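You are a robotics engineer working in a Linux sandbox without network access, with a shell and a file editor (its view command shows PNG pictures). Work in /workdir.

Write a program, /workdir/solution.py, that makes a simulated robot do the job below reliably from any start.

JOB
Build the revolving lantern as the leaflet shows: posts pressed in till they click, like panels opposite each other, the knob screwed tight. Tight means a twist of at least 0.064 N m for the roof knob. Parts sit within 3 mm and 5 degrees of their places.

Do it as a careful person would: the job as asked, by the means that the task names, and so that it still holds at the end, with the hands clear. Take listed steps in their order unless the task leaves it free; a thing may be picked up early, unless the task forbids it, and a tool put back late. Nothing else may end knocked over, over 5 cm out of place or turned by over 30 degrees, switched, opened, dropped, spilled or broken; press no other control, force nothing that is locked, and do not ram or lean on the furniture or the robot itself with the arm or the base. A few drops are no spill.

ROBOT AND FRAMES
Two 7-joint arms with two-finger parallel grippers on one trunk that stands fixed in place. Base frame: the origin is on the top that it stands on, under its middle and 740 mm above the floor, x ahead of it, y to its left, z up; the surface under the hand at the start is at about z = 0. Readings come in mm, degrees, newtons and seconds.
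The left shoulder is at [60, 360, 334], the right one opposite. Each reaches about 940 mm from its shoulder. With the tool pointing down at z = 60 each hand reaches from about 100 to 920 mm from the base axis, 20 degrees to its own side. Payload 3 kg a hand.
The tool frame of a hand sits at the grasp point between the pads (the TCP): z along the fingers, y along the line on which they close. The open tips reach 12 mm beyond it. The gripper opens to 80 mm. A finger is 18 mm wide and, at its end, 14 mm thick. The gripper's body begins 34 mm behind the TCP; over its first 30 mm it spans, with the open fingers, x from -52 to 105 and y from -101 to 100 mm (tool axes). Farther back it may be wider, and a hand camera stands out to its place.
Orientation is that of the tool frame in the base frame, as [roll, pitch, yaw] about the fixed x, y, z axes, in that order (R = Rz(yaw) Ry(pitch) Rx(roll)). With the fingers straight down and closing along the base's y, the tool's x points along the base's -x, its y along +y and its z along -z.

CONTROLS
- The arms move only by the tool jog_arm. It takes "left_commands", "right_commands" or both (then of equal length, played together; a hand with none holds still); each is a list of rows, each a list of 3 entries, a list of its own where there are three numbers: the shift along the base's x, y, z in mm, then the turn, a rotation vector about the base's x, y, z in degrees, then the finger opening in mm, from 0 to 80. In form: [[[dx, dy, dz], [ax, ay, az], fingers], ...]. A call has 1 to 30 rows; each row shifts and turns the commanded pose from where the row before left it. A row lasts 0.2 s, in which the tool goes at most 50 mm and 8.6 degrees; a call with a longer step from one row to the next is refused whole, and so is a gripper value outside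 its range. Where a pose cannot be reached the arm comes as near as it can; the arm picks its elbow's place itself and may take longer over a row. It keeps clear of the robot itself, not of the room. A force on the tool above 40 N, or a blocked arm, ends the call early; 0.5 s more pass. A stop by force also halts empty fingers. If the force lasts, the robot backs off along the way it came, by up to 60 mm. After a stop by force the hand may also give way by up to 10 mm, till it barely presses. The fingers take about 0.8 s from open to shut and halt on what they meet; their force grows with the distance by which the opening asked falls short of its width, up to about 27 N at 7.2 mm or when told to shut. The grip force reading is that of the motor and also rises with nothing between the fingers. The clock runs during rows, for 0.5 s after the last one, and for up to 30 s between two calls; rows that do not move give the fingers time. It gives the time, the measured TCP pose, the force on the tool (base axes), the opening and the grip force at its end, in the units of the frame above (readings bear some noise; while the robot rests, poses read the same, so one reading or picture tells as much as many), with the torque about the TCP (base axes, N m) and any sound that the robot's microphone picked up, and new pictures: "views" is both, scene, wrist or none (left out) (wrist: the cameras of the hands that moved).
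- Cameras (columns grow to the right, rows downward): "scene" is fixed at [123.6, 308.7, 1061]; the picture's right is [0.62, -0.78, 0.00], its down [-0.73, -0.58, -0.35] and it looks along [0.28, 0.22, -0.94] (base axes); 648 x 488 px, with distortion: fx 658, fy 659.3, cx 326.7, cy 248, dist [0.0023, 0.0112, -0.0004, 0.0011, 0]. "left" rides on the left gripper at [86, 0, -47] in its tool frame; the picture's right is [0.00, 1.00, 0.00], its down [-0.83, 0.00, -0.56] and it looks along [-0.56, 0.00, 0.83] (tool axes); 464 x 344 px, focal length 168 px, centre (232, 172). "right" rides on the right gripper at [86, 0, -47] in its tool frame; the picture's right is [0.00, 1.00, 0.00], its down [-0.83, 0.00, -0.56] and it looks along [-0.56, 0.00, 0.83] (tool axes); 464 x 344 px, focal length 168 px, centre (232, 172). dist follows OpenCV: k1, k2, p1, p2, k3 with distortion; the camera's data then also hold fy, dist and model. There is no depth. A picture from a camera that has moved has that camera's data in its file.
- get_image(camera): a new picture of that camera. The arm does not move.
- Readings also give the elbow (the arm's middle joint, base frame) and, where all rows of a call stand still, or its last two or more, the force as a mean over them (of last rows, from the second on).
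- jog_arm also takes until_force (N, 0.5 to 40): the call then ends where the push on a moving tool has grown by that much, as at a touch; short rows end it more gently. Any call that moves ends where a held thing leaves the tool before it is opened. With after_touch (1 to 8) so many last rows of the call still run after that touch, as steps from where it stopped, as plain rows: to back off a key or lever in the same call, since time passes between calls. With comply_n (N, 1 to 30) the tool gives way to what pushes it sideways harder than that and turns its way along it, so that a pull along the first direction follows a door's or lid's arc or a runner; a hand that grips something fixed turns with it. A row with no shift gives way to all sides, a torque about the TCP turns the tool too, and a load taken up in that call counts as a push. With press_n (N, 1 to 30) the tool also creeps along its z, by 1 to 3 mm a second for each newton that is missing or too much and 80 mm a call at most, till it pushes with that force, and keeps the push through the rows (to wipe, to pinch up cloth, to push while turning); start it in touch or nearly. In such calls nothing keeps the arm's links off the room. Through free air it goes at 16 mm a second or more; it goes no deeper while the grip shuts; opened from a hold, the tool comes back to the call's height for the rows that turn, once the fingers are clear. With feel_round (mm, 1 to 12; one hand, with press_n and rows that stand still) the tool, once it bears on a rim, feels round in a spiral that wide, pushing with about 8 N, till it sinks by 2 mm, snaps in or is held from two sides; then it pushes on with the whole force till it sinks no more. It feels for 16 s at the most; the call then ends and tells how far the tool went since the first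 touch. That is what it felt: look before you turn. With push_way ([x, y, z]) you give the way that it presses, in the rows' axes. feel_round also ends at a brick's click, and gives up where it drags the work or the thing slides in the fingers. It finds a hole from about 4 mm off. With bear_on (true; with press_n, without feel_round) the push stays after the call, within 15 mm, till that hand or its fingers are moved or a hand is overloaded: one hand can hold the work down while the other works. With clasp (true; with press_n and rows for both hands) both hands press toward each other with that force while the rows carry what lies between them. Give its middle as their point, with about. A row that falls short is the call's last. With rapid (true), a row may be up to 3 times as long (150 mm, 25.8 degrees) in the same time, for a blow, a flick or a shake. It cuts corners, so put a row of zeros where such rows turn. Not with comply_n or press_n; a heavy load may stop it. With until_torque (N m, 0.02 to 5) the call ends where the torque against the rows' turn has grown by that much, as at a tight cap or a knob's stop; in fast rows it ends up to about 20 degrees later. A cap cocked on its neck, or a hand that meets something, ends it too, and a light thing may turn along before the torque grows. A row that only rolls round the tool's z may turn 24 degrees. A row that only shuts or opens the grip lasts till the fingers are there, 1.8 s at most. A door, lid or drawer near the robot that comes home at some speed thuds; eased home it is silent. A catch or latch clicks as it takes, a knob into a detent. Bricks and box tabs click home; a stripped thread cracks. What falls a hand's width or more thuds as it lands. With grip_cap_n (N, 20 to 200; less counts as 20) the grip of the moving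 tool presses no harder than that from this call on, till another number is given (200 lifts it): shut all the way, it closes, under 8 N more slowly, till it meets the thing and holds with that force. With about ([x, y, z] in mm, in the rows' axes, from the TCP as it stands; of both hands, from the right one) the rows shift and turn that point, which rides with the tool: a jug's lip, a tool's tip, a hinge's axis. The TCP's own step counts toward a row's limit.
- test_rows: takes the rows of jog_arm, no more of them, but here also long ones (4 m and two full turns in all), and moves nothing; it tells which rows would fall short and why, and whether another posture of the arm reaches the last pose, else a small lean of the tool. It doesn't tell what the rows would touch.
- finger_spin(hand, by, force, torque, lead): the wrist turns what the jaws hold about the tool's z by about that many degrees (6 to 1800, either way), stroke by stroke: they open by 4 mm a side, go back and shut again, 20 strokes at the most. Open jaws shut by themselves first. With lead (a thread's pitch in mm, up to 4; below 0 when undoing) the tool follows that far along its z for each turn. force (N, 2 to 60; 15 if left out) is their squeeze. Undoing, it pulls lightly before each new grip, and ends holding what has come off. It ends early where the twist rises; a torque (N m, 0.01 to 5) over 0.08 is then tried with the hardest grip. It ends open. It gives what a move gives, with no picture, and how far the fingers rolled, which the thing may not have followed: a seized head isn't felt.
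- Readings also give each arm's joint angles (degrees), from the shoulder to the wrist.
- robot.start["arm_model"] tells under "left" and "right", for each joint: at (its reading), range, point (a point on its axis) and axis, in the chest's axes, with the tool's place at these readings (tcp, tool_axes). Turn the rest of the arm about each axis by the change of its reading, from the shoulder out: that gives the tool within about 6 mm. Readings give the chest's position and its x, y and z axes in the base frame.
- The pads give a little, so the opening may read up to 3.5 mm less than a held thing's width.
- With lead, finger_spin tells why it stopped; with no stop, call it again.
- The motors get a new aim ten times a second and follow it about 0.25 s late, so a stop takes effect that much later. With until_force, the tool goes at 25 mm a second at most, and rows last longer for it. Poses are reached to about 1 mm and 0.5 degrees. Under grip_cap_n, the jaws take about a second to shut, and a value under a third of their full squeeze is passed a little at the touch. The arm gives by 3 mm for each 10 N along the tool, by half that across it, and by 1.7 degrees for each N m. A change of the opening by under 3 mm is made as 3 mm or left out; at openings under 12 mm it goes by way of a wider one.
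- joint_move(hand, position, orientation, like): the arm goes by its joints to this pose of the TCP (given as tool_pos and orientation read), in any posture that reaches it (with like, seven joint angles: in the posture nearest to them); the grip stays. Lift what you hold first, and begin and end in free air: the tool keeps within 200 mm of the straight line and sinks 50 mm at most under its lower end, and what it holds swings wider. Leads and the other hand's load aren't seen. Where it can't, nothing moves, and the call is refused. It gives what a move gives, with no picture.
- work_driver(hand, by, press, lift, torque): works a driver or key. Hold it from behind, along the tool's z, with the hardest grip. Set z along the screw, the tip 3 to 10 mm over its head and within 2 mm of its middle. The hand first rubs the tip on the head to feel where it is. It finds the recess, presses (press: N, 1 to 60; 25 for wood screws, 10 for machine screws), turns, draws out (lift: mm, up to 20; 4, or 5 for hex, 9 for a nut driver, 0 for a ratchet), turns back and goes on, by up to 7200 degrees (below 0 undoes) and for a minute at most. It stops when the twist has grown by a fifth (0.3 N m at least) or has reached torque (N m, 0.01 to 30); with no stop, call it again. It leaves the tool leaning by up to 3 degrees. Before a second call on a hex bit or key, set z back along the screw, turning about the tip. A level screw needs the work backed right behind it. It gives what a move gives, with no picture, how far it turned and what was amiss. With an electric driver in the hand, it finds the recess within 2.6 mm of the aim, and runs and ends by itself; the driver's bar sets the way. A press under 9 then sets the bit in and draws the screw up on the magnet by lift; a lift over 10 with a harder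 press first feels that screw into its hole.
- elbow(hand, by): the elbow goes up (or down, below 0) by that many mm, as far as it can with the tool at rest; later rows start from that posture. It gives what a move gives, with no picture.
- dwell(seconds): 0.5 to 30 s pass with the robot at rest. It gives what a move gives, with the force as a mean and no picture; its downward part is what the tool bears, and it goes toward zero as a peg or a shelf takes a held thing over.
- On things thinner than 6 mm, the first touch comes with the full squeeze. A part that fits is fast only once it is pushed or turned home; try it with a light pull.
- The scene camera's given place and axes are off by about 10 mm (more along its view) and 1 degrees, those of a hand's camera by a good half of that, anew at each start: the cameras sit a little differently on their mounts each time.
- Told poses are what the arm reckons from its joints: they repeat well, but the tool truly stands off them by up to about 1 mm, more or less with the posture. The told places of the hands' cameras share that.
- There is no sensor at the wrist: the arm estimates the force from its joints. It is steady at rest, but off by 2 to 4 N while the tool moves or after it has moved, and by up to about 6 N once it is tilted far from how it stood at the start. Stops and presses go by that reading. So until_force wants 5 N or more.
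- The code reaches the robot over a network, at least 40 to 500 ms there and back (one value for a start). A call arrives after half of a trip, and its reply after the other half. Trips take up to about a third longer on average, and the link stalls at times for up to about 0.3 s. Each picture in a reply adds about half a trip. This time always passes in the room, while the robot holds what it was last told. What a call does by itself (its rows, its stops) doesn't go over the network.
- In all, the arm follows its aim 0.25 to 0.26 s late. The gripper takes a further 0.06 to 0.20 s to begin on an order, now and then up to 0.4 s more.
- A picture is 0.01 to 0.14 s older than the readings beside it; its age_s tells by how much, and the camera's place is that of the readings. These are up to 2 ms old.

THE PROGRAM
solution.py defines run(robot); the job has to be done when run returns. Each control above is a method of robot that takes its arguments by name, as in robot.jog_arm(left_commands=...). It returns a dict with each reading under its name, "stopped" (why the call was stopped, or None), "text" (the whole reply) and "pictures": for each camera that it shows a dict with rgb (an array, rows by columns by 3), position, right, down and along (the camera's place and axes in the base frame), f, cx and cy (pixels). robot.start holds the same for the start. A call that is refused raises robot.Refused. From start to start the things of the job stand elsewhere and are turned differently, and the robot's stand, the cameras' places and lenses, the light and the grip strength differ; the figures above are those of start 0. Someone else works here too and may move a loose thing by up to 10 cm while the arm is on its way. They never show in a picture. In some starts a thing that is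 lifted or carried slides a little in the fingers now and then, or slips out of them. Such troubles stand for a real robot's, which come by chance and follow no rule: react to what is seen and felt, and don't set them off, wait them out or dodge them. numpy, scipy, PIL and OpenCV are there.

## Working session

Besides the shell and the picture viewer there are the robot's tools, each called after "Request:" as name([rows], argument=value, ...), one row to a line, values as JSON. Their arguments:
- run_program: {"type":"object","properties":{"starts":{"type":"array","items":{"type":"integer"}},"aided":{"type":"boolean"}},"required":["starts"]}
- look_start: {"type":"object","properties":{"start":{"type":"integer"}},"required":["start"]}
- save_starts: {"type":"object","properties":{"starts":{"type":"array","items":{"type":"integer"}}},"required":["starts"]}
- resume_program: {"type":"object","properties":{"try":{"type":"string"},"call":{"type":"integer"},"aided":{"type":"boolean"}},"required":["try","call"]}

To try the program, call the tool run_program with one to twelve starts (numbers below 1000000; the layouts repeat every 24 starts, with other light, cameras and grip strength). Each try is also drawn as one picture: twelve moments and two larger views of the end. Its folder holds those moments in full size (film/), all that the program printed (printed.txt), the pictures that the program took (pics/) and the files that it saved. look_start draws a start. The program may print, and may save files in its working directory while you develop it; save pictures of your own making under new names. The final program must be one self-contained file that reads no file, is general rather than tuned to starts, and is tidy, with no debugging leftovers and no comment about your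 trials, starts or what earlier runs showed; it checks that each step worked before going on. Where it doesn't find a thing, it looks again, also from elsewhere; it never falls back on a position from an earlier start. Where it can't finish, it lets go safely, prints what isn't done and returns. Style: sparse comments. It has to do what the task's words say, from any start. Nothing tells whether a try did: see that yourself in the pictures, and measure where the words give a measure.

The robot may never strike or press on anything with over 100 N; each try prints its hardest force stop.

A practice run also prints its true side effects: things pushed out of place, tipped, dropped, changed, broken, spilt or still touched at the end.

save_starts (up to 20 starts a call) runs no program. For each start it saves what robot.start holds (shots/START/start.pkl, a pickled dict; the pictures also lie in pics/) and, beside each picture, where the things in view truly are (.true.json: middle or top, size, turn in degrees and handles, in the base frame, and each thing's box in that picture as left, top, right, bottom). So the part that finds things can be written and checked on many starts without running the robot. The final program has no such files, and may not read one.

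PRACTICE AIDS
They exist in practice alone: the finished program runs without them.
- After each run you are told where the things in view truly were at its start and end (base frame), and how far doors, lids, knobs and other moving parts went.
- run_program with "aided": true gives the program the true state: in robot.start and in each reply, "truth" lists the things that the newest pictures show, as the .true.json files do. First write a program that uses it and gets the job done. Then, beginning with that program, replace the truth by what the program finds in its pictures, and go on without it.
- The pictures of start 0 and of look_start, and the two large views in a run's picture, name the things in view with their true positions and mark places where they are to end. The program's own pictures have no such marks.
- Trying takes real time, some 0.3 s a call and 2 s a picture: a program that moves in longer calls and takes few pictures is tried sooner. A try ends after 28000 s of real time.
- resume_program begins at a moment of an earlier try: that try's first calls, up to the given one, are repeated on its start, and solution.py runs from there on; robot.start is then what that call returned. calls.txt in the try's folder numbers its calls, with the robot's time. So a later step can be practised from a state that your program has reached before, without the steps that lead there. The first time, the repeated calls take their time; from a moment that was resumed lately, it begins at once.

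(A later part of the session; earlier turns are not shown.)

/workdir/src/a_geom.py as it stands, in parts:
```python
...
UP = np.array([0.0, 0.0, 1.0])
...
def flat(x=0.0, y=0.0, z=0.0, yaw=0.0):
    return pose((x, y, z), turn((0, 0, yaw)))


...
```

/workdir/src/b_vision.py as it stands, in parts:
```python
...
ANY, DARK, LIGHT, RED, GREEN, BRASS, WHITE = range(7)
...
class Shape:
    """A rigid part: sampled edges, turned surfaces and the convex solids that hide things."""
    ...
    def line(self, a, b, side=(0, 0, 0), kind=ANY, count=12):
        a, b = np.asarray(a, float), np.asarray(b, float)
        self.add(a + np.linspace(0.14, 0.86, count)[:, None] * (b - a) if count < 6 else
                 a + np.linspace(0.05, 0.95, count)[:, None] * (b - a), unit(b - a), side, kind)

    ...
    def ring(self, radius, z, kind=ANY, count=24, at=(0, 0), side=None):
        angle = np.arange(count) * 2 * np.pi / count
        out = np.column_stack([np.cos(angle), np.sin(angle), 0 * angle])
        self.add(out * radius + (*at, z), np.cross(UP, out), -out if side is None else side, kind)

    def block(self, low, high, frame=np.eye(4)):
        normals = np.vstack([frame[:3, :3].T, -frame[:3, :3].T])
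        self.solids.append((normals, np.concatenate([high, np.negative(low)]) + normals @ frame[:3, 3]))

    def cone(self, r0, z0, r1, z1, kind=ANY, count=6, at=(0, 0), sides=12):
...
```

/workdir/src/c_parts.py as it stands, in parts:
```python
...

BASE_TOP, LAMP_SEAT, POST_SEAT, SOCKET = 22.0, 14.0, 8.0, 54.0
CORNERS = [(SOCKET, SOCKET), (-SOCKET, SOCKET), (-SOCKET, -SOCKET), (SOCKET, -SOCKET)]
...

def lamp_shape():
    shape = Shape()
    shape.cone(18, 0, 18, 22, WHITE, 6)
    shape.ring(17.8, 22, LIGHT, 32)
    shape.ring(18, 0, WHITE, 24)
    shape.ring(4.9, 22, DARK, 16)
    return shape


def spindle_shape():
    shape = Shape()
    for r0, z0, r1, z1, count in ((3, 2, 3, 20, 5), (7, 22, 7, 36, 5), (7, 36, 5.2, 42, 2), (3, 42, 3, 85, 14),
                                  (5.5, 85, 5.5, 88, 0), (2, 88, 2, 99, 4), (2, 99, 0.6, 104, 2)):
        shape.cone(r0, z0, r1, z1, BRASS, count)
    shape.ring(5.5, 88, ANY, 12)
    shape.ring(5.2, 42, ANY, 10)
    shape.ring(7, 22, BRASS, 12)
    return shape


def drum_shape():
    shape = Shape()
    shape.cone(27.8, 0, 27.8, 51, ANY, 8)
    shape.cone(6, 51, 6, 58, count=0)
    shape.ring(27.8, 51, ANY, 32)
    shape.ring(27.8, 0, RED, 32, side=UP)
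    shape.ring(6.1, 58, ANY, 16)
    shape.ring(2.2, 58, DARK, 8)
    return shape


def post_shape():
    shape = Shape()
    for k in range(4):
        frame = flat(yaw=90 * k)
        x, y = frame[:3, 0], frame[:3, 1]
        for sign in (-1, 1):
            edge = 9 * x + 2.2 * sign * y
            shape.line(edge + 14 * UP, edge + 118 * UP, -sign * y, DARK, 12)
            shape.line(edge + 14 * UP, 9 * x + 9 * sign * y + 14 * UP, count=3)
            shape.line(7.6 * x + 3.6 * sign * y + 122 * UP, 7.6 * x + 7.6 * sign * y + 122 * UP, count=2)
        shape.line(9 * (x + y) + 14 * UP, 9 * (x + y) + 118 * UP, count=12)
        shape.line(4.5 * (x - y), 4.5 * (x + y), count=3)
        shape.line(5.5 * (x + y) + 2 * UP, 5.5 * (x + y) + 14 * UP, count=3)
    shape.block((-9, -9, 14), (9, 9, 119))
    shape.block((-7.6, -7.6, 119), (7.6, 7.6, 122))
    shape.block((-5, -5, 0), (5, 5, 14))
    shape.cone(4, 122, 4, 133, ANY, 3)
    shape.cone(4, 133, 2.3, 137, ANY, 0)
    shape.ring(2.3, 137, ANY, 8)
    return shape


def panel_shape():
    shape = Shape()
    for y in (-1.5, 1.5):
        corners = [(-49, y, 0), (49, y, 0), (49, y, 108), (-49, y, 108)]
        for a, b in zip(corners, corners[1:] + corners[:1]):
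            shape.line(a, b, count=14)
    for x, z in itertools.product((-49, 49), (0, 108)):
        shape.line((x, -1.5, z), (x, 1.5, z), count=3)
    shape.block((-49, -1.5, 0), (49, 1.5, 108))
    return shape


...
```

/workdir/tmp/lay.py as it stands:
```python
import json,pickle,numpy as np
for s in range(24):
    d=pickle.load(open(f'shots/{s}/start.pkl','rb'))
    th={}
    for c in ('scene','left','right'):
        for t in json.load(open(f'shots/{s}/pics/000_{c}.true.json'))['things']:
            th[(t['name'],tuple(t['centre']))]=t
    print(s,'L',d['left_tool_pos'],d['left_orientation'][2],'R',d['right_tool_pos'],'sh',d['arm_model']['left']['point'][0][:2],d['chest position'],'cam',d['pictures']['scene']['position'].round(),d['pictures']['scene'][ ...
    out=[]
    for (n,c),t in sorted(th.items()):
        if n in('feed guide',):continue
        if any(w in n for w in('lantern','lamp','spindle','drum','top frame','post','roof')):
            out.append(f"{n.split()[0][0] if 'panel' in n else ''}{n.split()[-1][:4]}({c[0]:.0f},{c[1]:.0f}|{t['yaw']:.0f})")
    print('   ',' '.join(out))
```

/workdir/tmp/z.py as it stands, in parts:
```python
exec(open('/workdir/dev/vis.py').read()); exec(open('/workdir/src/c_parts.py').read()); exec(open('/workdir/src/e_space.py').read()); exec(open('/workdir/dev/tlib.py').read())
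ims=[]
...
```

View /workdir/start0/pics/000_scene.png

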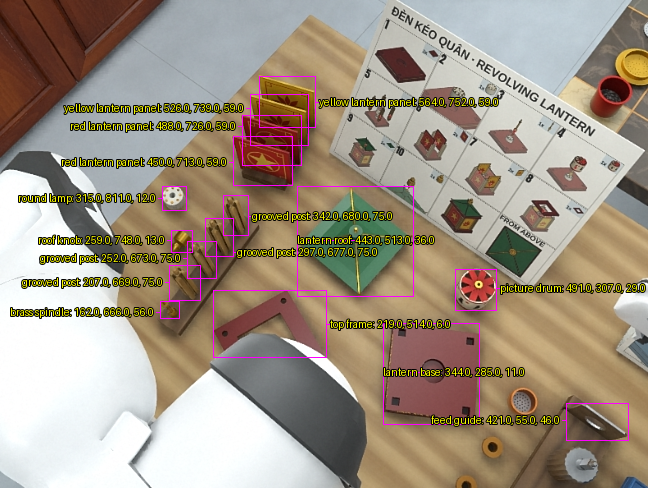

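```bash
cd /workdir; cat dev/mont.py; cat dev/e8.py; python3 tmp/lay.py | head -60; ls runs/010_start17 runs/010_start17/pics | head -30; cat start0/pics/000_scene.json
```

```text
import pickle,cv2,numpy as np,sys
def mont(ims,f,cols=2,s=2,crop=None):
    a=[]
    for n,im in ims:
        if crop: im=im[crop[1]:crop[3],crop[0]:crop[2]]
        b=cv2.resize(np.ascontiguousarray(im),None,fx=s,fy=s,interpolation=cv2.INTER_CUBIC)
        cv2.putText(b,n,(4,16),0,0.55,(255,255,0),2); a.append(b)
    H=max(b.shape[0] for b in a);W=max(b.shape[1] for b in a)
    a=[np.pad(b,((0,H-b.shape[0]),(0,W-b.shape[1]),(0,0))) for b in a]
    while len(a)%cols: a.append(a[0]*0)
    cv2.imwrite(f,np.vstack([np.hstack(a[i:i+cols]) for i in range(0,len(a),cols)]))
if __name__=='__main__':
    import argparse
    p=argparse.ArgumentParser();p.add_argument('run');p.add_argument('tags');p.add_argument('-o',default='tmp/a.png');p.add_argument('-c',type=int,default=2);p.add_argument('-s',type=float,default=2);p.add_argument('--crop')
    a=p.parse_args()
    import glob
    L=pickle.load(open(glob.glob(f'runs/{a.run}*/log.pkl')[0],'rb'))
    ims=[]
    for t in a.tags.split(','):
        t,_,c=t.partition(':')
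        l=[l for l in L if l['tag']==t][-1]
        ims.append((t,l['pictures'][c or l['hand']]['rgb'][:,:,::-1]))
    mont(ims,a.o,a.c,a.s,[int(v) for v in a.crop.split(',')] if a.crop else None)
exec_ = None
class Dev(Logged,Handler):
    def track(self,arm):
        self.use(arm); g=moved(self.base.frame@pose((0,0,0),downward(0)),(0,0,200)); g[:3,:3]=downward(arm.bearing(g[:3,3])[0])
        self.travel(arm,g,260); C=arm.tool.copy(); rng=np.random.default_rng(1)
        Z=[0,0,0]
        for d,t,n in [(Z,Z,1),([0,0,-10],Z,2),([0,0,-10],Z,2),([0,0,10],Z,2),([.5,0,0],Z,1),([.5,0,0],Z,1),([.5,0,0],Z,1),([-.5,0,0],Z,1),([-.5,0,0],Z,1),([-.5,0,0],Z,1),([0,1,0],Z,1),([0,-1,0],Z,1),
                  (Z,[.3,0,0],1),(Z,[.3,0,0],1),(Z,[-.3,0,0],1),(Z,[-.3,0,0],1),(Z,[0,.3,0],1),(Z,[0,.3,0],1),(Z,[0,-.3,0],1),(Z,[0,-.3,0],1),(Z,Z,5),([0,0,-2],Z,1),([0,0,-2],Z,1),([0,0,-2],Z,1),([0,0,-2],Z,1),([0,0,-40],Z,8),([0,0,-20],Z,20)]:
            arm.jog([[list(np.divide(d,n)),list(np.divide(t,n)),arm.opening]]*n); C=pose(C[:3,3]+d,turn(t)@C[:3,:3])
            e=arm.tool; self.note(d,t,'err',(e-C)[:3,3].round(1),turn_of(e[:3,:3]@C[:3,:3].T).round(1),'tip',(apply(e,(0,0,114))-apply(C,(0,0,114)))[:2].round(1),arm.joints)
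    def put(self,thing,seats,entry,push):
        arm,hold,j,spin=self.choose(thing,[self.base.frame@s for s in seats])
        held=self.take(arm,thing,hold); seat=seats[j]@spin
        goal=lambda up: moved(self.base.frame@seat,up*UP)@inverse(held)
        self.travel(arm,goal(entry+60),170+hold[2,3],look=True)
        for up in (entry+12,entry+5,None):
            v=arm.view(); self.refit_held(thing,v,held); self.refit_lantern([v],[(thing,v.tool@held)])
            if up: arm.go(goal(up),step=12,rest=1,look=True)
        arm.go(goal(-1.5),step=4,until_force=7); self.note('in',(arm.tool@held)[2,3],arm=arm)
        for p in push:
            arm.jog(arm.rest_rows(10),press_n=p,push_way=[0,0,-1]); self.note('press',(arm.tool@held)[2,3],arm=arm)
        arm.jog(arm.rest_rows(1),look=True); self.refit_held(thing,arm.view(),held)
        arm.grip(GRIPS[thing.kind][1]+12); thing.frame=self.base.frame@seat
        arm.go(moved(arm.tool,40*UP),step=15,look=True); self.truth(arm,thing.kind,'base','lamp',near=self.base.place)
        self.refit(thing,[arm.view()]); thing.seat=seat
        return arm
    def main(self):
        self.true_survey(); self.track(self.arms[1])
        of=lambda k,c=None:[t for t in self.things if t.kind==k and t.seat is None and t.colour==c]
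        self.put(of('lamp')[0],[flat(z=14)],8,[10,24])
        arm=self.put(of('spindle')[0],[flat(z=20)],18,[8,16,28])
def run(robot):
    d=Dev(robot)
    try: d.main()
    except Exception: traceback.print_exc()
    d.dump()
0 L [69.4, 780.2, 253.4] 180.0 R [480.1, 69.5, 272.8] sh [60.0, 360.0] [0.1, -0.2, 334.2] cam [ 124.  309. 1061.] 658.0 167.5
    spin(162,666|-85) post(207,669|-85) post(252,673|-85) post(297,677|-85) post(342,680|-85) base(344,285|-150) roof(443,513|-94) drum(491,307|103) rpane(450,713|-71) rpane(488,726|-71) knob(259,748|168) lamp(315,811|-50) fram(219,514|68) ypane(526,739|-71) ypane(564,752|-71)
1 L [485.3, 461.8, 248.0] 179.9 R [630.7, 19.2, 250.6] sh [60.0, 360.0] [0.2, 0.0, 333.9] cam [ 88. 163. 984.] 613.1 167.5
    spin(261,274|-89) post(306,274|-89) post(351,275|-89) post(396,275|-89) post(441,275|-89) base(326,-86|-101) leaf(651,8|-88) roof(447,99|-101) drum(493,-48|36) rpane(421,395|-94) rpane(461,392|-94) knob(325,189|-175) lamp(300,362|163) fram(139,59|178) ypane(501,390|-94) ypane(541,387|-94)
2 L [392.4, 501.0, 323.2] -179.7 R [610.5, 70.8, 312.0] sh [60.0, 360.0] [-0.0, -0.0, 333.9] cam [ 144.  153. 1014.] 481.2 167.5
    spin(249,337|-90) post(294,337|-90) post(339,336|-90) post(384,336|-90) post(429,336|-90) base(240,-70|135) leaf(635,135|-90) roof(430,135|-87) drum(462,-105|117) rpane(403,442|-102) rpane(442,433|-102) knob(486,250|-43) lamp(260,417|-75) fram(141,154|-96) ypane(481,425|-102) ypane(521,417|-102)
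3 L [387.4, 429.1, 279.3] -179.9 R [604.3, 92.9, 243.1] sh [60.0, 360.0] [0.1, 0.0, 334.0] cam [-157. -294.  649.] 638.7 167.5
    spin(238,353|-89) post(283,354|-89) post(328,355|-89) post(373,356|-89) post(418,357|-89) base(241,-12|-99) leaf(629,195|-94) roof(386,194|174) drum(413,24|158) rpane(375,475|-82) rpane(415,480|-82) knob(319,421|-117) lamp(162,435|-45) fram(210,216|0) ypane(454,486|-82) ypane(494,492|-82)
4 L [484.7, 465.0, 306.0] -180.0 R [556.1, -65.4, 341.2] sh [60.0, 360.0] [-0.0, -0.0, 333.8] cam [  68.   56. 1009.] 478.0 167.5
    spin(240,260|-90) post(285,260|-90) post(330,260|-90) post(375,260|-90) post(420,260|-90) base(228,-90|80) leaf(647,81|-91) roof(425,16|-165) drum(393,-173|87) rpane(364,398|-111) rpane(401,384|-111) knob(378,186|-149) lamp(157,253|99) fram(202,116|107) ypane(438,369|-111) ypane(476,354|-111)
5 L [308.3, 448.4, 351.2] 180.0 R [577.7, 8.5, 312.7] sh [60.0, 360.0] [0.0, 0.2, 333.9] cam [ 153.  160. 1014.] 466.1 167.5
    spin(285,380|-97) post(329,375|-97) post(374,369|-97) post(419,363|-97) post(463,357|-97) base(214,-11|-74) leaf(649,99|-91) roof(460,233|2) drum(331,245|-149) rpane(398,473|-87) rpane(438,475|-87) knob(241,484|167) lamp(165,451|-175) fram(190,222|-162) ypane(478,477|-87) ypane(518,479|-87)
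6 L [466.9, 502.0, 349.4] -179.9 R [555.9, -63.5, 307.7] sh [60.0, 360.0] [-0.2, 0.0, 334.0] cam [ 140.  134. 1008.] 571.0 167.5
    spin(248,265|-97) post(293,259|-97) post(338,254|-97) post(382,249|-97) post(427,244|-97) base(306,-74|-85) leaf(643,93|-93) roof(426,95|-90) drum(472,-116|94) rpane(462,373|-86) rpane(502,376|-86) knob(281,429|-29) lamp(257,339|-40) fram(189,113|-110) ypane(542,378|-86) ypane(582,381|-86)
7 L [324.0, 502.7, 330.3] 180.0 R [563.4, 91.0, 288.4] sh [60.0, 360.0] [0.1, -0.1, 334.0] cam [ 63.  45. 964.] 446.8 167.5
    spin(240,360|-90) post(285,360|-90) post(330,360|-90) post(375,360|-90) post(420,360|-90) base(182,47|-151) leaf(631,136|-93) roof(423,164|79) drum(380,-59|-116) rpane(346,468|-73) rpane(384,480|-73) knob(161,427|155) lamp(523,404|99) fram(256,245|-93) ypane(422,492|-73) ypane(461,503|-73)
8 L [427.6, 460.8, 352.2] -179.9 R [609.8, 23.0, 253.5] sh [60.0, 360.0] [0.2, -0.0, 334.1] cam [142.  79. 988.] 531.8 167.5
    spin(304,482|-94) post(349,478|-94) post(394,475|-94) post(439,471|-94) post(483,468|-94) base(292,107|95) leaf(635,261|-88) roof(447,341|-89) drum(454,146|160) rpane(246,593|-93) rpane(286,590|-93) lamp(199,473|167) fram(245,339|5) ypane(326,588|-93) ypane(366,586|-93)
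9 L [414.3, 499.2, 353.2] 180.0 R [606.6, -6.5, 256.2] sh [60.0, 360.0] [0.0, 0.0, 333.9] cam [ 135.  -67. 1010.] 430.4 167.5
    spin(320,250|-85) post(365,254|-85) post(409,258|-85) post(454,263|-85) post(499,267|-85) base(198,-58|99) leaf(647,54|-88) roof(411,89|166) drum(387,-91|6) rpane(353,376|-87) rpane(393,378|-87) knob(213,393|41) lamp(606,338|20) fram(143,132|-14) ypane(433,379|-87) ypane(473,381|-87)
10 L [415.3, 560.9, 352.8] 179.9 R [560.1, -12.5, 330.1] sh [60.0, 360.0] [-0.1, -0.1, 333.9] cam [  64.   29. 1036.] 464.8 167.5
    spin(188,271|-91) post(233,270|-91) post(278,269|-91) post(323,269|-91) post(368,268|-91) base(245,-61|-159) leaf(654,41|-89) roof(444,120|15) drum(412,-72|36) rpane(443,326|-60) rpane(478,346|-60) knob(107,141|-144) lamp(247,377|-139) fram(275,120|-90) ypane(512,367|-60) ypane(547,387|-60)
11 L [491.5, 458.3, 296.1] 180.0 R [485.1, 9.7, 261.5] sh [60.0, 360.0] [-0.0, 0.1, 334.0] cam [-47.  79. 942.] 466.5 167.5
    spin(233,282|-97) post(278,276|-97) post(322,271|-97) post(367,266|-97) post(412,260|-97) base(219,-39|179) leaf(656,53|-90) roof(446,50|73) drum(394,-115|-150) rpane(470,326|-88) rpane(510,327|-88) knob(233,424|133) lamp(493,425|-30) fram(213,127|-92) ypane(550,329|-88) ypane(590,330|-88)
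12 L [441.7, 506.0, 286.9] -180.0 R [557.4, 52.5, 321.3] sh [60.0, 360.0] [0.0, -0.1, 334.1] cam [  73. 1022.  748.] 541.6 167.5
    spin(251,565|-91) post(296,564|-91) post(341,563|-91) post(386,562|-91) post(431,561|-91) base(250,197|64) roof(445,411|-87) drum(441,248|118) hold(341,563|89) rpane(440,653|-91) rpane(480,652|-91) knob(111,644|170) lamp(226,638|11) fram(254,424|27) ypane(520,651|-91) ypane(560,651|-91)
13 L [434.6, 333.7, 324.5] 180.0 R [636.7, -44.2, 301.4] sh [60.0, 360.0] [-0.1, 0.0, 334.1] cam [ 140.   -9. 1037.] 372.4 167.5
    spin(314,247|-85) post(359,251|-85) post(404,255|-85) post(448,259|-85) post(493,263|-85) base(182,-108|111) leaf(649,45|-90) roof(447,39|73) drum(351,-106|103) rpane(387,376|-80) rpane(426,383|-80) knob(204,417|-137) lamp(31,231|92) fram(261,85|-72) ypane(466,390|-80) ypane(505,397|-80)
14 L [68.7, 779.6, 283.9] -180.0 R [650.5, 41.2, 254.5] sh [60.0, 360.0] [-0.0, -0.1, 334.0] cam [  96.  563. 1111.] 395.6 167.5
    spin(171,573|-89) post(216,574|-89) post(261,574|-89) post(306,575|-89) post(351,576|-89) base(216,210|-136) roof(440,380|-178) drum(429,146|-67) rpane(415,691|-102) rpane(454,682|-102) knob(490,513|-102) lamp(156,655|98) fram(268,440|169) ypane(493,673|-102) ypane(532,665|-102)
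15 L [68.8, 779.7, 291.7] 180.0 R [517.1, 28.9, 281.6] sh [60.0, 360.0] [-0.1, 0.2, 334.1] cam [  92.  337. 1060.] 618.7 167.5
    spin(213,554|-87) post(258,556|-87) post(302,558|-87) post(347,560|-87) post(392,562|-87) base(261,185|-43) roof(420,395|81) drum(417,193|48) rpane(352,675|-90) rpane(392,675|-90) knob(184,617|11) lamp(549,682|122) fram(244,396|12) ypane(432,675|-90) ypane(472,675|-90)
16 L [326.9, 505.3, 326.0] 180.0 R [552.4, 5.0, 336.2] sh [60.0, 360.0] [-0.1, -0.0, 333.9] cam [ 114.   73. 1026.] 512.2 167.5
    spin(242,332|-91) post(287,332|-91) post(332,331|-91) post(377,331|-91) post(422,330|-91) base(239,-10|-177) leaf(654,111|-89) roof(451,140|101) drum(486,-84|133) rpane(342,462|-83) rpane(381,467|-83) knob(87,198|106) lamp(175,441|62) fram(234,177|-92) ypane(421,472|-83) ypane(461,477|-83)
17 L [415.9, 508.3, 298.4] 179.9 R [660.3, 17.0, 254.1] sh [60.0, 360.0] [0.1, 0.2, 333.9] cam [  39.   47. 1013.] 452.4 167.5
    spin(240,260|-90) post(285,260|-90) post(330,260|-90) post(375,260|-90) post(420,260|-90) base(226,-84|166) leaf(650,117|-89) roof(451,79|-89) drum(409,-96|-122) rpane(402,401|-92) rpane(442,399|-92) knob(503,221|-81) lamp(260,371|-59) fram(250,121|-123) ypane(482,398|-92) ypane(522,396|-92)
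18 L [456.8, 479.7, 298.2] 180.0 R [557.4, 37.1, 277.7] sh [60.0, 360.0] [0.2, 0.1, 333.9] cam [ 124.  109. 1036.] 501.4 167.5
    spin(276,272|-95) post(320,268|-95) post(365,265|-95) post(410,261|-95) post(455,257|-95) base(223,-90|65) leaf(653,84|-89) roof(431,106|-88) drum(469,-196|-175) rpane(464,369|-78) rpane(503,378|-78) knob(211,320|-107) lamp(146,245|87) fram(224,105|-74) ypane(542,386|-78) ypane(581,395|-78)
19 L [68.4, 779.9, 247.2] -179.9 R [581.2, 7.6, 333.8] sh [60.0, 360.0] [0.1, 0.2, 333.9] cam [  84.  718. 1051.] 453.3 167.5
    spin(273,585|-91) post(318,584|-91) post(363,583|-91) post(408,582|-91) post(453,582|-91) base(232,201|107) roof(442,463|174) drum(442,223|71) rpane(244,703|-94) rpane(284,701|-94) knob(136,509|-164) lamp(113,571|-23) fram(284,383|-89) ypane(324,698|-94) ypane(364,695|-94)
20 L [500.5, 464.7, 305.1] 179.9 R [589.7, -56.2, 325.1] sh [60.0, 360.0] [-0.1, -0.2, 334.0] cam [  31.   99. 1004.] 571.3 167.5
    spin(210,270|-91) post(255,269|-91) post(300,268|-91) post(345,267|-91) post(390,267|-91) base(370,-132|89) leaf(625,59|-85) roof(424,136|3) drum(371,12|-5) rpane(325,389|-98) rpane(364,383|-98) knob(509,365|93) lamp(236,405|-159) fram(230,77|-98) ypane(404,377|-98) ypane(443,371|-98)
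21 L [492.1, 457.2, 257.7] -180.0 R [583.6, -56.3, 262.6] sh [60.0, 360.0] [-0.1, 0.1, 334.0] cam [ 103.  203. 1026.] 554.1 167.5
    spin(263,254|-81) post(308,261|-81) post(352,268|-81) post(396,275|-81) post(441,283|-81) base(186,-118|-65) leaf(609,38|-90) roof(410,83|-96) drum(437,-153|96) rpane(386,380|-86) rpane(426,383|-86) knob(149,275|72) lamp(268,403|-110) fram(245,82|174) ypane(466,386|-86) ypane(506,389|-86)
22 L [558.4, 373.8, 290.6] 180.0 R [676.4, -153.4, 336.2] sh [60.0, 360.0] [0.0, 0.1, 334.0] cam [  48.   30. 1051.] 495.3 167.5
    spin(162,234|-93) post(207,232|-93) post(252,230|-93) post(297,228|-93) post(342,225|-93) base(199,-163|-6) leaf(644,-36|-93) roof(430,28|-91) drum(481,-171|165) rpane(445,248|-77) rpane(484,257|-77) knob(226,323|-6) lamp(294,300|-159) fram(179,65|-37) ypane(523,266|-77) ypane(562,274|-77)
23 L [523.4, 421.3, 309.8] 180.0 R [683.6, -21.8, 297.6] sh [60.0, 360.0] [-0.1, -0.1, 333.9] cam [ 101.   25. 1032.] 498.3 167.5
    spin(333,242|-95) post(378,238|-95) post(423,234|-95) post(468,230|-95) post(513,225|-95) base(207,-102|-148) leaf(650,-7|-89) roof(456,100|76) drum(422,-131|30) rpane(366,345|-88) rpane(406,347|-88) knob(268,136|53) lamp(240,413|122) fram(128,109|174) ypane(446,348|-88) ypane(486,349|-88)
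runs/010_start17:
calls.txt
film
film.png
log.pkl
notes.txt
pics
printed.txt
reach.pkl
solution.py
truth.pkl

runs/010_start17/pics:
000_left.json
000_left.png
000_right.json
000_right.png
000_scene.json
000_scene.png
008_left.json
008_left.png
011_left.json
011_left.png
014_left.json
014_left.png
017_left.json
017_left.png
021_left.json
021_left.png
025_left.json
{"position": [123.6, 308.7, 1061.0], "right": [0.6197, -0.7848, 0.0], "down": [-0.7343, -0.5798, -0.353], "along": [0.277, 0.2187, -0.9356], "f": 658.0, "cx": 326.7, "cy": 248.0, "fy": 659.3, "dist": [0.0023, 0.0112, -0.0004, 0.0011, 0], "model": "radial", "age_s": 0.048}
```

```bash
cd /workdir; python3 - <<'E'
import re
s=open('src/c_parts.py').read()
s=s.replace('BASE_TOP, LAMP_SEAT, POST_SEAT, SOCKET = 22.0, 14.0, 8.0, 54.0','BASE_TOP, SOCKET = 22.0, 54.0')
a=s.index('def lamp_shape'); b=s.index('def drum_shape')
s=s[:a]+'''def lamp_shape():
    shape = Shape()
    shape.cone(18, 0, 18, 21.6, WHITE, 6)
    shape.ring(17.9, 21.6, LIGHT, 32)
    shape.ring(18, 0, WHITE, 24)
    shape.ring(5.2, 21.6, DARK, 16)
    return shape


def spindle_shape():
    shape = Shape()
    for r0, z0, r1, z1, count in ((3, 1.5, 3, 21, 5), (6.8, 23, 6.8, 36, 5), (6.8, 36, 5, 41.1, 2), (2.9, 42, 2.9, 85, 14),
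                                  (5.35, 85, 5.35, 88.3, 0), (2, 88.3, 2, 99.2, 4), (2, 99.2, 0.6, 104, 2)):
        shape.cone(r0, z0, r1, z1, BRASS, count)
    shape.ring(5.35, 88.3, ANY, 12)
    shape.ring(5, 41.1, ANY, 10)
    shape.ring(6.8, 23.2, BRASS, 12)
    return shape


'''+s[b:]
a=s.index('def post_shape'); b=s.index('def panel_shape')
s=s[:a]+'''def post_shape():
    shape = Shape()
    for k in range(4):
        x, y = flat(yaw=90 * k)[:3, :2].T
        for side in (-y, y):
            groove, corner = 9.05 * x + 2.05 * side, 9.05 * (x + side)
            mouth = 7.8 * x + 3.7 * side + 122.9 * UP
            shape.line(groove + 21 * UP, groove + 119.8 * UP, -side, DARK, 12)
            shape.line(groove + 13 * UP, corner + 13 * UP, count=3)
            shape.line(groove + 119.8 * UP, corner + 119.8 * UP, count=3)
            shape.line(mouth, 7.8 * (x + side) + 122.9 * UP, count=3)
            shape.line(groove + 119.8 * UP, mouth, count=2)
        shape.line(9.05 * (x + y) + 119.8 * UP, 7.8 * (x + y) + 122.9 * UP, count=2)
        shape.line(9.05 * (x + y) + 13 * UP, 9.05 * (x + y) + 119.8 * UP, count=12)
        shape.line(4.5 * (x - y), 4.5 * (x + y), count=4)
        shape.line(5.5 * (x + y) + 2 * UP, 5.5 * (x + y) + 13 * UP, count=3)
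    shape.block((-9, -9, 13), (9, 9, 119.8))
    shape.block((-7.8, -7.8, 119.8), (7.8, 7.8, 122.9))
    shape.block((-4.5, -4.5, 0), (4.5, 4.5, 13))
    shape.cone(4.15, 122.9, 4.15, 133.7, ANY, 4)
    shape.cone(4.15, 133.7, 2.25, 137, ANY, 2)
    shape.ring(2.25, 137, ANY, 10)
    return shape


'''+s[b:]
open('src/c_parts.py','w').write(s)
E
grep -n "spindle\|drum\|frame" runs/010_start17/notes.txt | cut -c1-230 | head -50; echo; tail -22 runs/011_start41/notes.txt | cut -c1-230
```

```text
44:== spindle left 7.10 tilt 55.00 0
45:#14 refit spindle [-2.12 -2.74 -0.   -1.99  1.26 -0.  ] 1.00 [0.63 0.74 0.7 ]
46:#15 refit spindle [-0.52 -1.74  0.03 -1.11  0.46  0.03] 0.96 [0.42 0.37 0.68]
50:#16 held spindle [0. 0. 0. 0. 0. 0.] 0.00 [0.7 0.3 0.7]
53:#18 held spindle [0. 0. 0. 0. 0. 0.] 0.00 [0.7 0.3 0.7]
56:#20 held spindle [0. 0. 0. 0. 0. 0.] 0.00 [0.7 0.3 0.7]
63:#22 held spindle [0. 0. 0. 0. 0. 0.] 0.00 [0.7 0.3 0.7]
65:    truth brass spindle [228.0, -84.0, 72.0] 37.00 3 [20.0, 124.0]
66:#23 refit spindle [-0.    1.5  -0.01  0.99 -1.85  0.  ] 0.85 [0.95 1.09 0.7 ]
68:== drum left 0.25 tilt 0.00 0
69:#25 refit drum [-0.03  1.04  0.64 -0.   -0.   -0.  ] 0.75 [0.22 0.26 0.51]
70:#26 refit drum [ 0.17  0.02 -0.14 -0.   -0.01 -0.  ] 0.78 [0.14 0.16 0.22]
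74:#27 held drum [-0.23 -0.12 -0.26  0.12 -0.26  0.  ] 0.76 [0.4  0.14 0.42]
77:#29 held drum [ 0.23 -0.18 -0.13  0.02  0.02  0.  ] 0.76 [0.41 0.13 0.42]
80:#31 held drum [ 0.04  0.01 -0.07  0.07  0.01  0.  ] 0.74 [0.39 0.13 0.41]
87:#33 held drum [ 0.05 -0.08 -0.12 -0.11 -0.38 -0.  ] 0.24 [0.41 0.16 0.46]
89:    truth picture drum [208.0, -85.0, 100.0] 150.00 60 [54.0, 145.0]
90:#34 refit drum [-2.63 -1.3  -0.22  0.    0.    0.  ] 0.23 [0.48 0.17 0.49]
303:== frame left 0.00 tilt 0.00 0
304:#124 refit frame [-0.36  0.3  -0.15  0.02  0.    0.18] 0.95 [0.12 0.08 0.18]
305:#125 refit frame [ 0.09 -0.3   0.1   0.03  0.   -0.01] 0.98 [0.07 0.05 0.08]
309:#126 held frame [ 0.01  0.14  0.15  0.26 -0.24  0.05] 0.26 [0.25 0.19 0.37]
312:#128 held frame [ 1.06 -0.33 -1.18  0.4   0.23  0.21] 0.35 [0.18 0.18 0.36]
315:#130 held frame [-0.14  0.13  0.33 -0.12  0.26 -0.03] 0.25 [0.25 0.19 0.43]
322:#132 held frame [ 0.57 -0.35 -0.84  0.04  1.86  0.59] 0.27 [0.26 0.19 0.33]
324:#133 refit frame [0.92 0.28 1.19 0.01 0.01 0.28] 0.31 [0.1  0.19 0.2 ]

  no right 1.48 0.00
== spindle right 1.48 tilt 0.00 0
#13 refit spindle [-1.04  0.3  -0.09  0.21  0.68 -0.  ] 0.85 [0.83 0.34 0.69]
#14 refit spindle [-0.06 -0.11  0.15 -0.04 -0.06  0.  ] 0.86 [0.82 0.32 0.62]
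down r t210 [240.1 260.6 104.7] F[0.6 0.  0.6] M[0.01, -0.02, 0.15] gap 23.8/0 
shut r t211 [240.1 260.5 104.9] F[ 0.7 -0.4  1.3] M[0.01, 0.05, 0.06] gap 2.6/38 
lifted r t213 [239.7 259.9 129.2] F[-1.3  0.6 -1.1] M[-0.23, -0.29, -0.1] gap 2.6/38 
#15 held spindle [-0.38 -0.1  -0.17 -0.14 -0.67 -0.  ] 0.96 [0.61 0.17 0.61]
#16 lantern [ 0.23  0.15 -0.2   0.01  0.01  0.09] 0.93 [0.12 0.09 0.26]
#17 held spindle [ 0.08 -0.08  0.64  0.01 -0.37  0.  ] 0.93 [0.6  0.16 0.6 ]
#18 lantern [-0.2  -0.02 -0.19  0.02  0.01  0.02] 0.94 [0.1  0.08 0.18]
#19 held spindle [ 0.02 -0.01  0.58 -0.01 -0.67 -0.  ] 0.91 [0.6  0.17 0.6 ]
#20 lantern [-0.14  0.11 -0.1   0.02  0.01 -0.  ] 0.94 [0.09 0.07 0.17]
in 20.06 r t226 [226.6 -84.  120.7] F[0.5 1.  1.5] M[-0.23, 0.01, 0.28] gap 2.6/38 stopped in row 7 (right hand): the force on the tool changed by as much as was asked; the commanded pose now lies on the row's line, as far along a
press 19.96 r t228 [226.2 -83.7 120.6] F[-0.2  1.1  6.1] M[-0.03, -0.15, 0.12] gap 2.6/38 
press 19.56 r t231 [226.2 -82.6 120.2] F[-0.4  0.7 14.5] M[-0.29, -0.11, 0.01] gap 2.6/38 
press 19.36 r t234 [227.  -81.8 120. ] F[-1.6 -0.1 27.2] M[-0.28, -0.06, 0.01] gap 3.0/38 
#21 held spindle [-0.21  0.25  0.22 -0.62 -0.16  0.  ] 0.94 [0.6  0.19 0.6 ]
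    truth lantern base [226.0, -84.0, 11.0] 166.00 0 [0.0, 22.0]
    truth round lamp [227.0, -83.0, 26.0] 66.00 0 [14.0, 38.0]
    truth brass spindle [227.0, -83.0, 72.0] -104.00 0 [20.0, 124.0]
#22 refit spindle [ 0.65  1.81 -0.3  -0.12 -0.11  0.  ] 0.94 [0.53 0.25 0.63]
```

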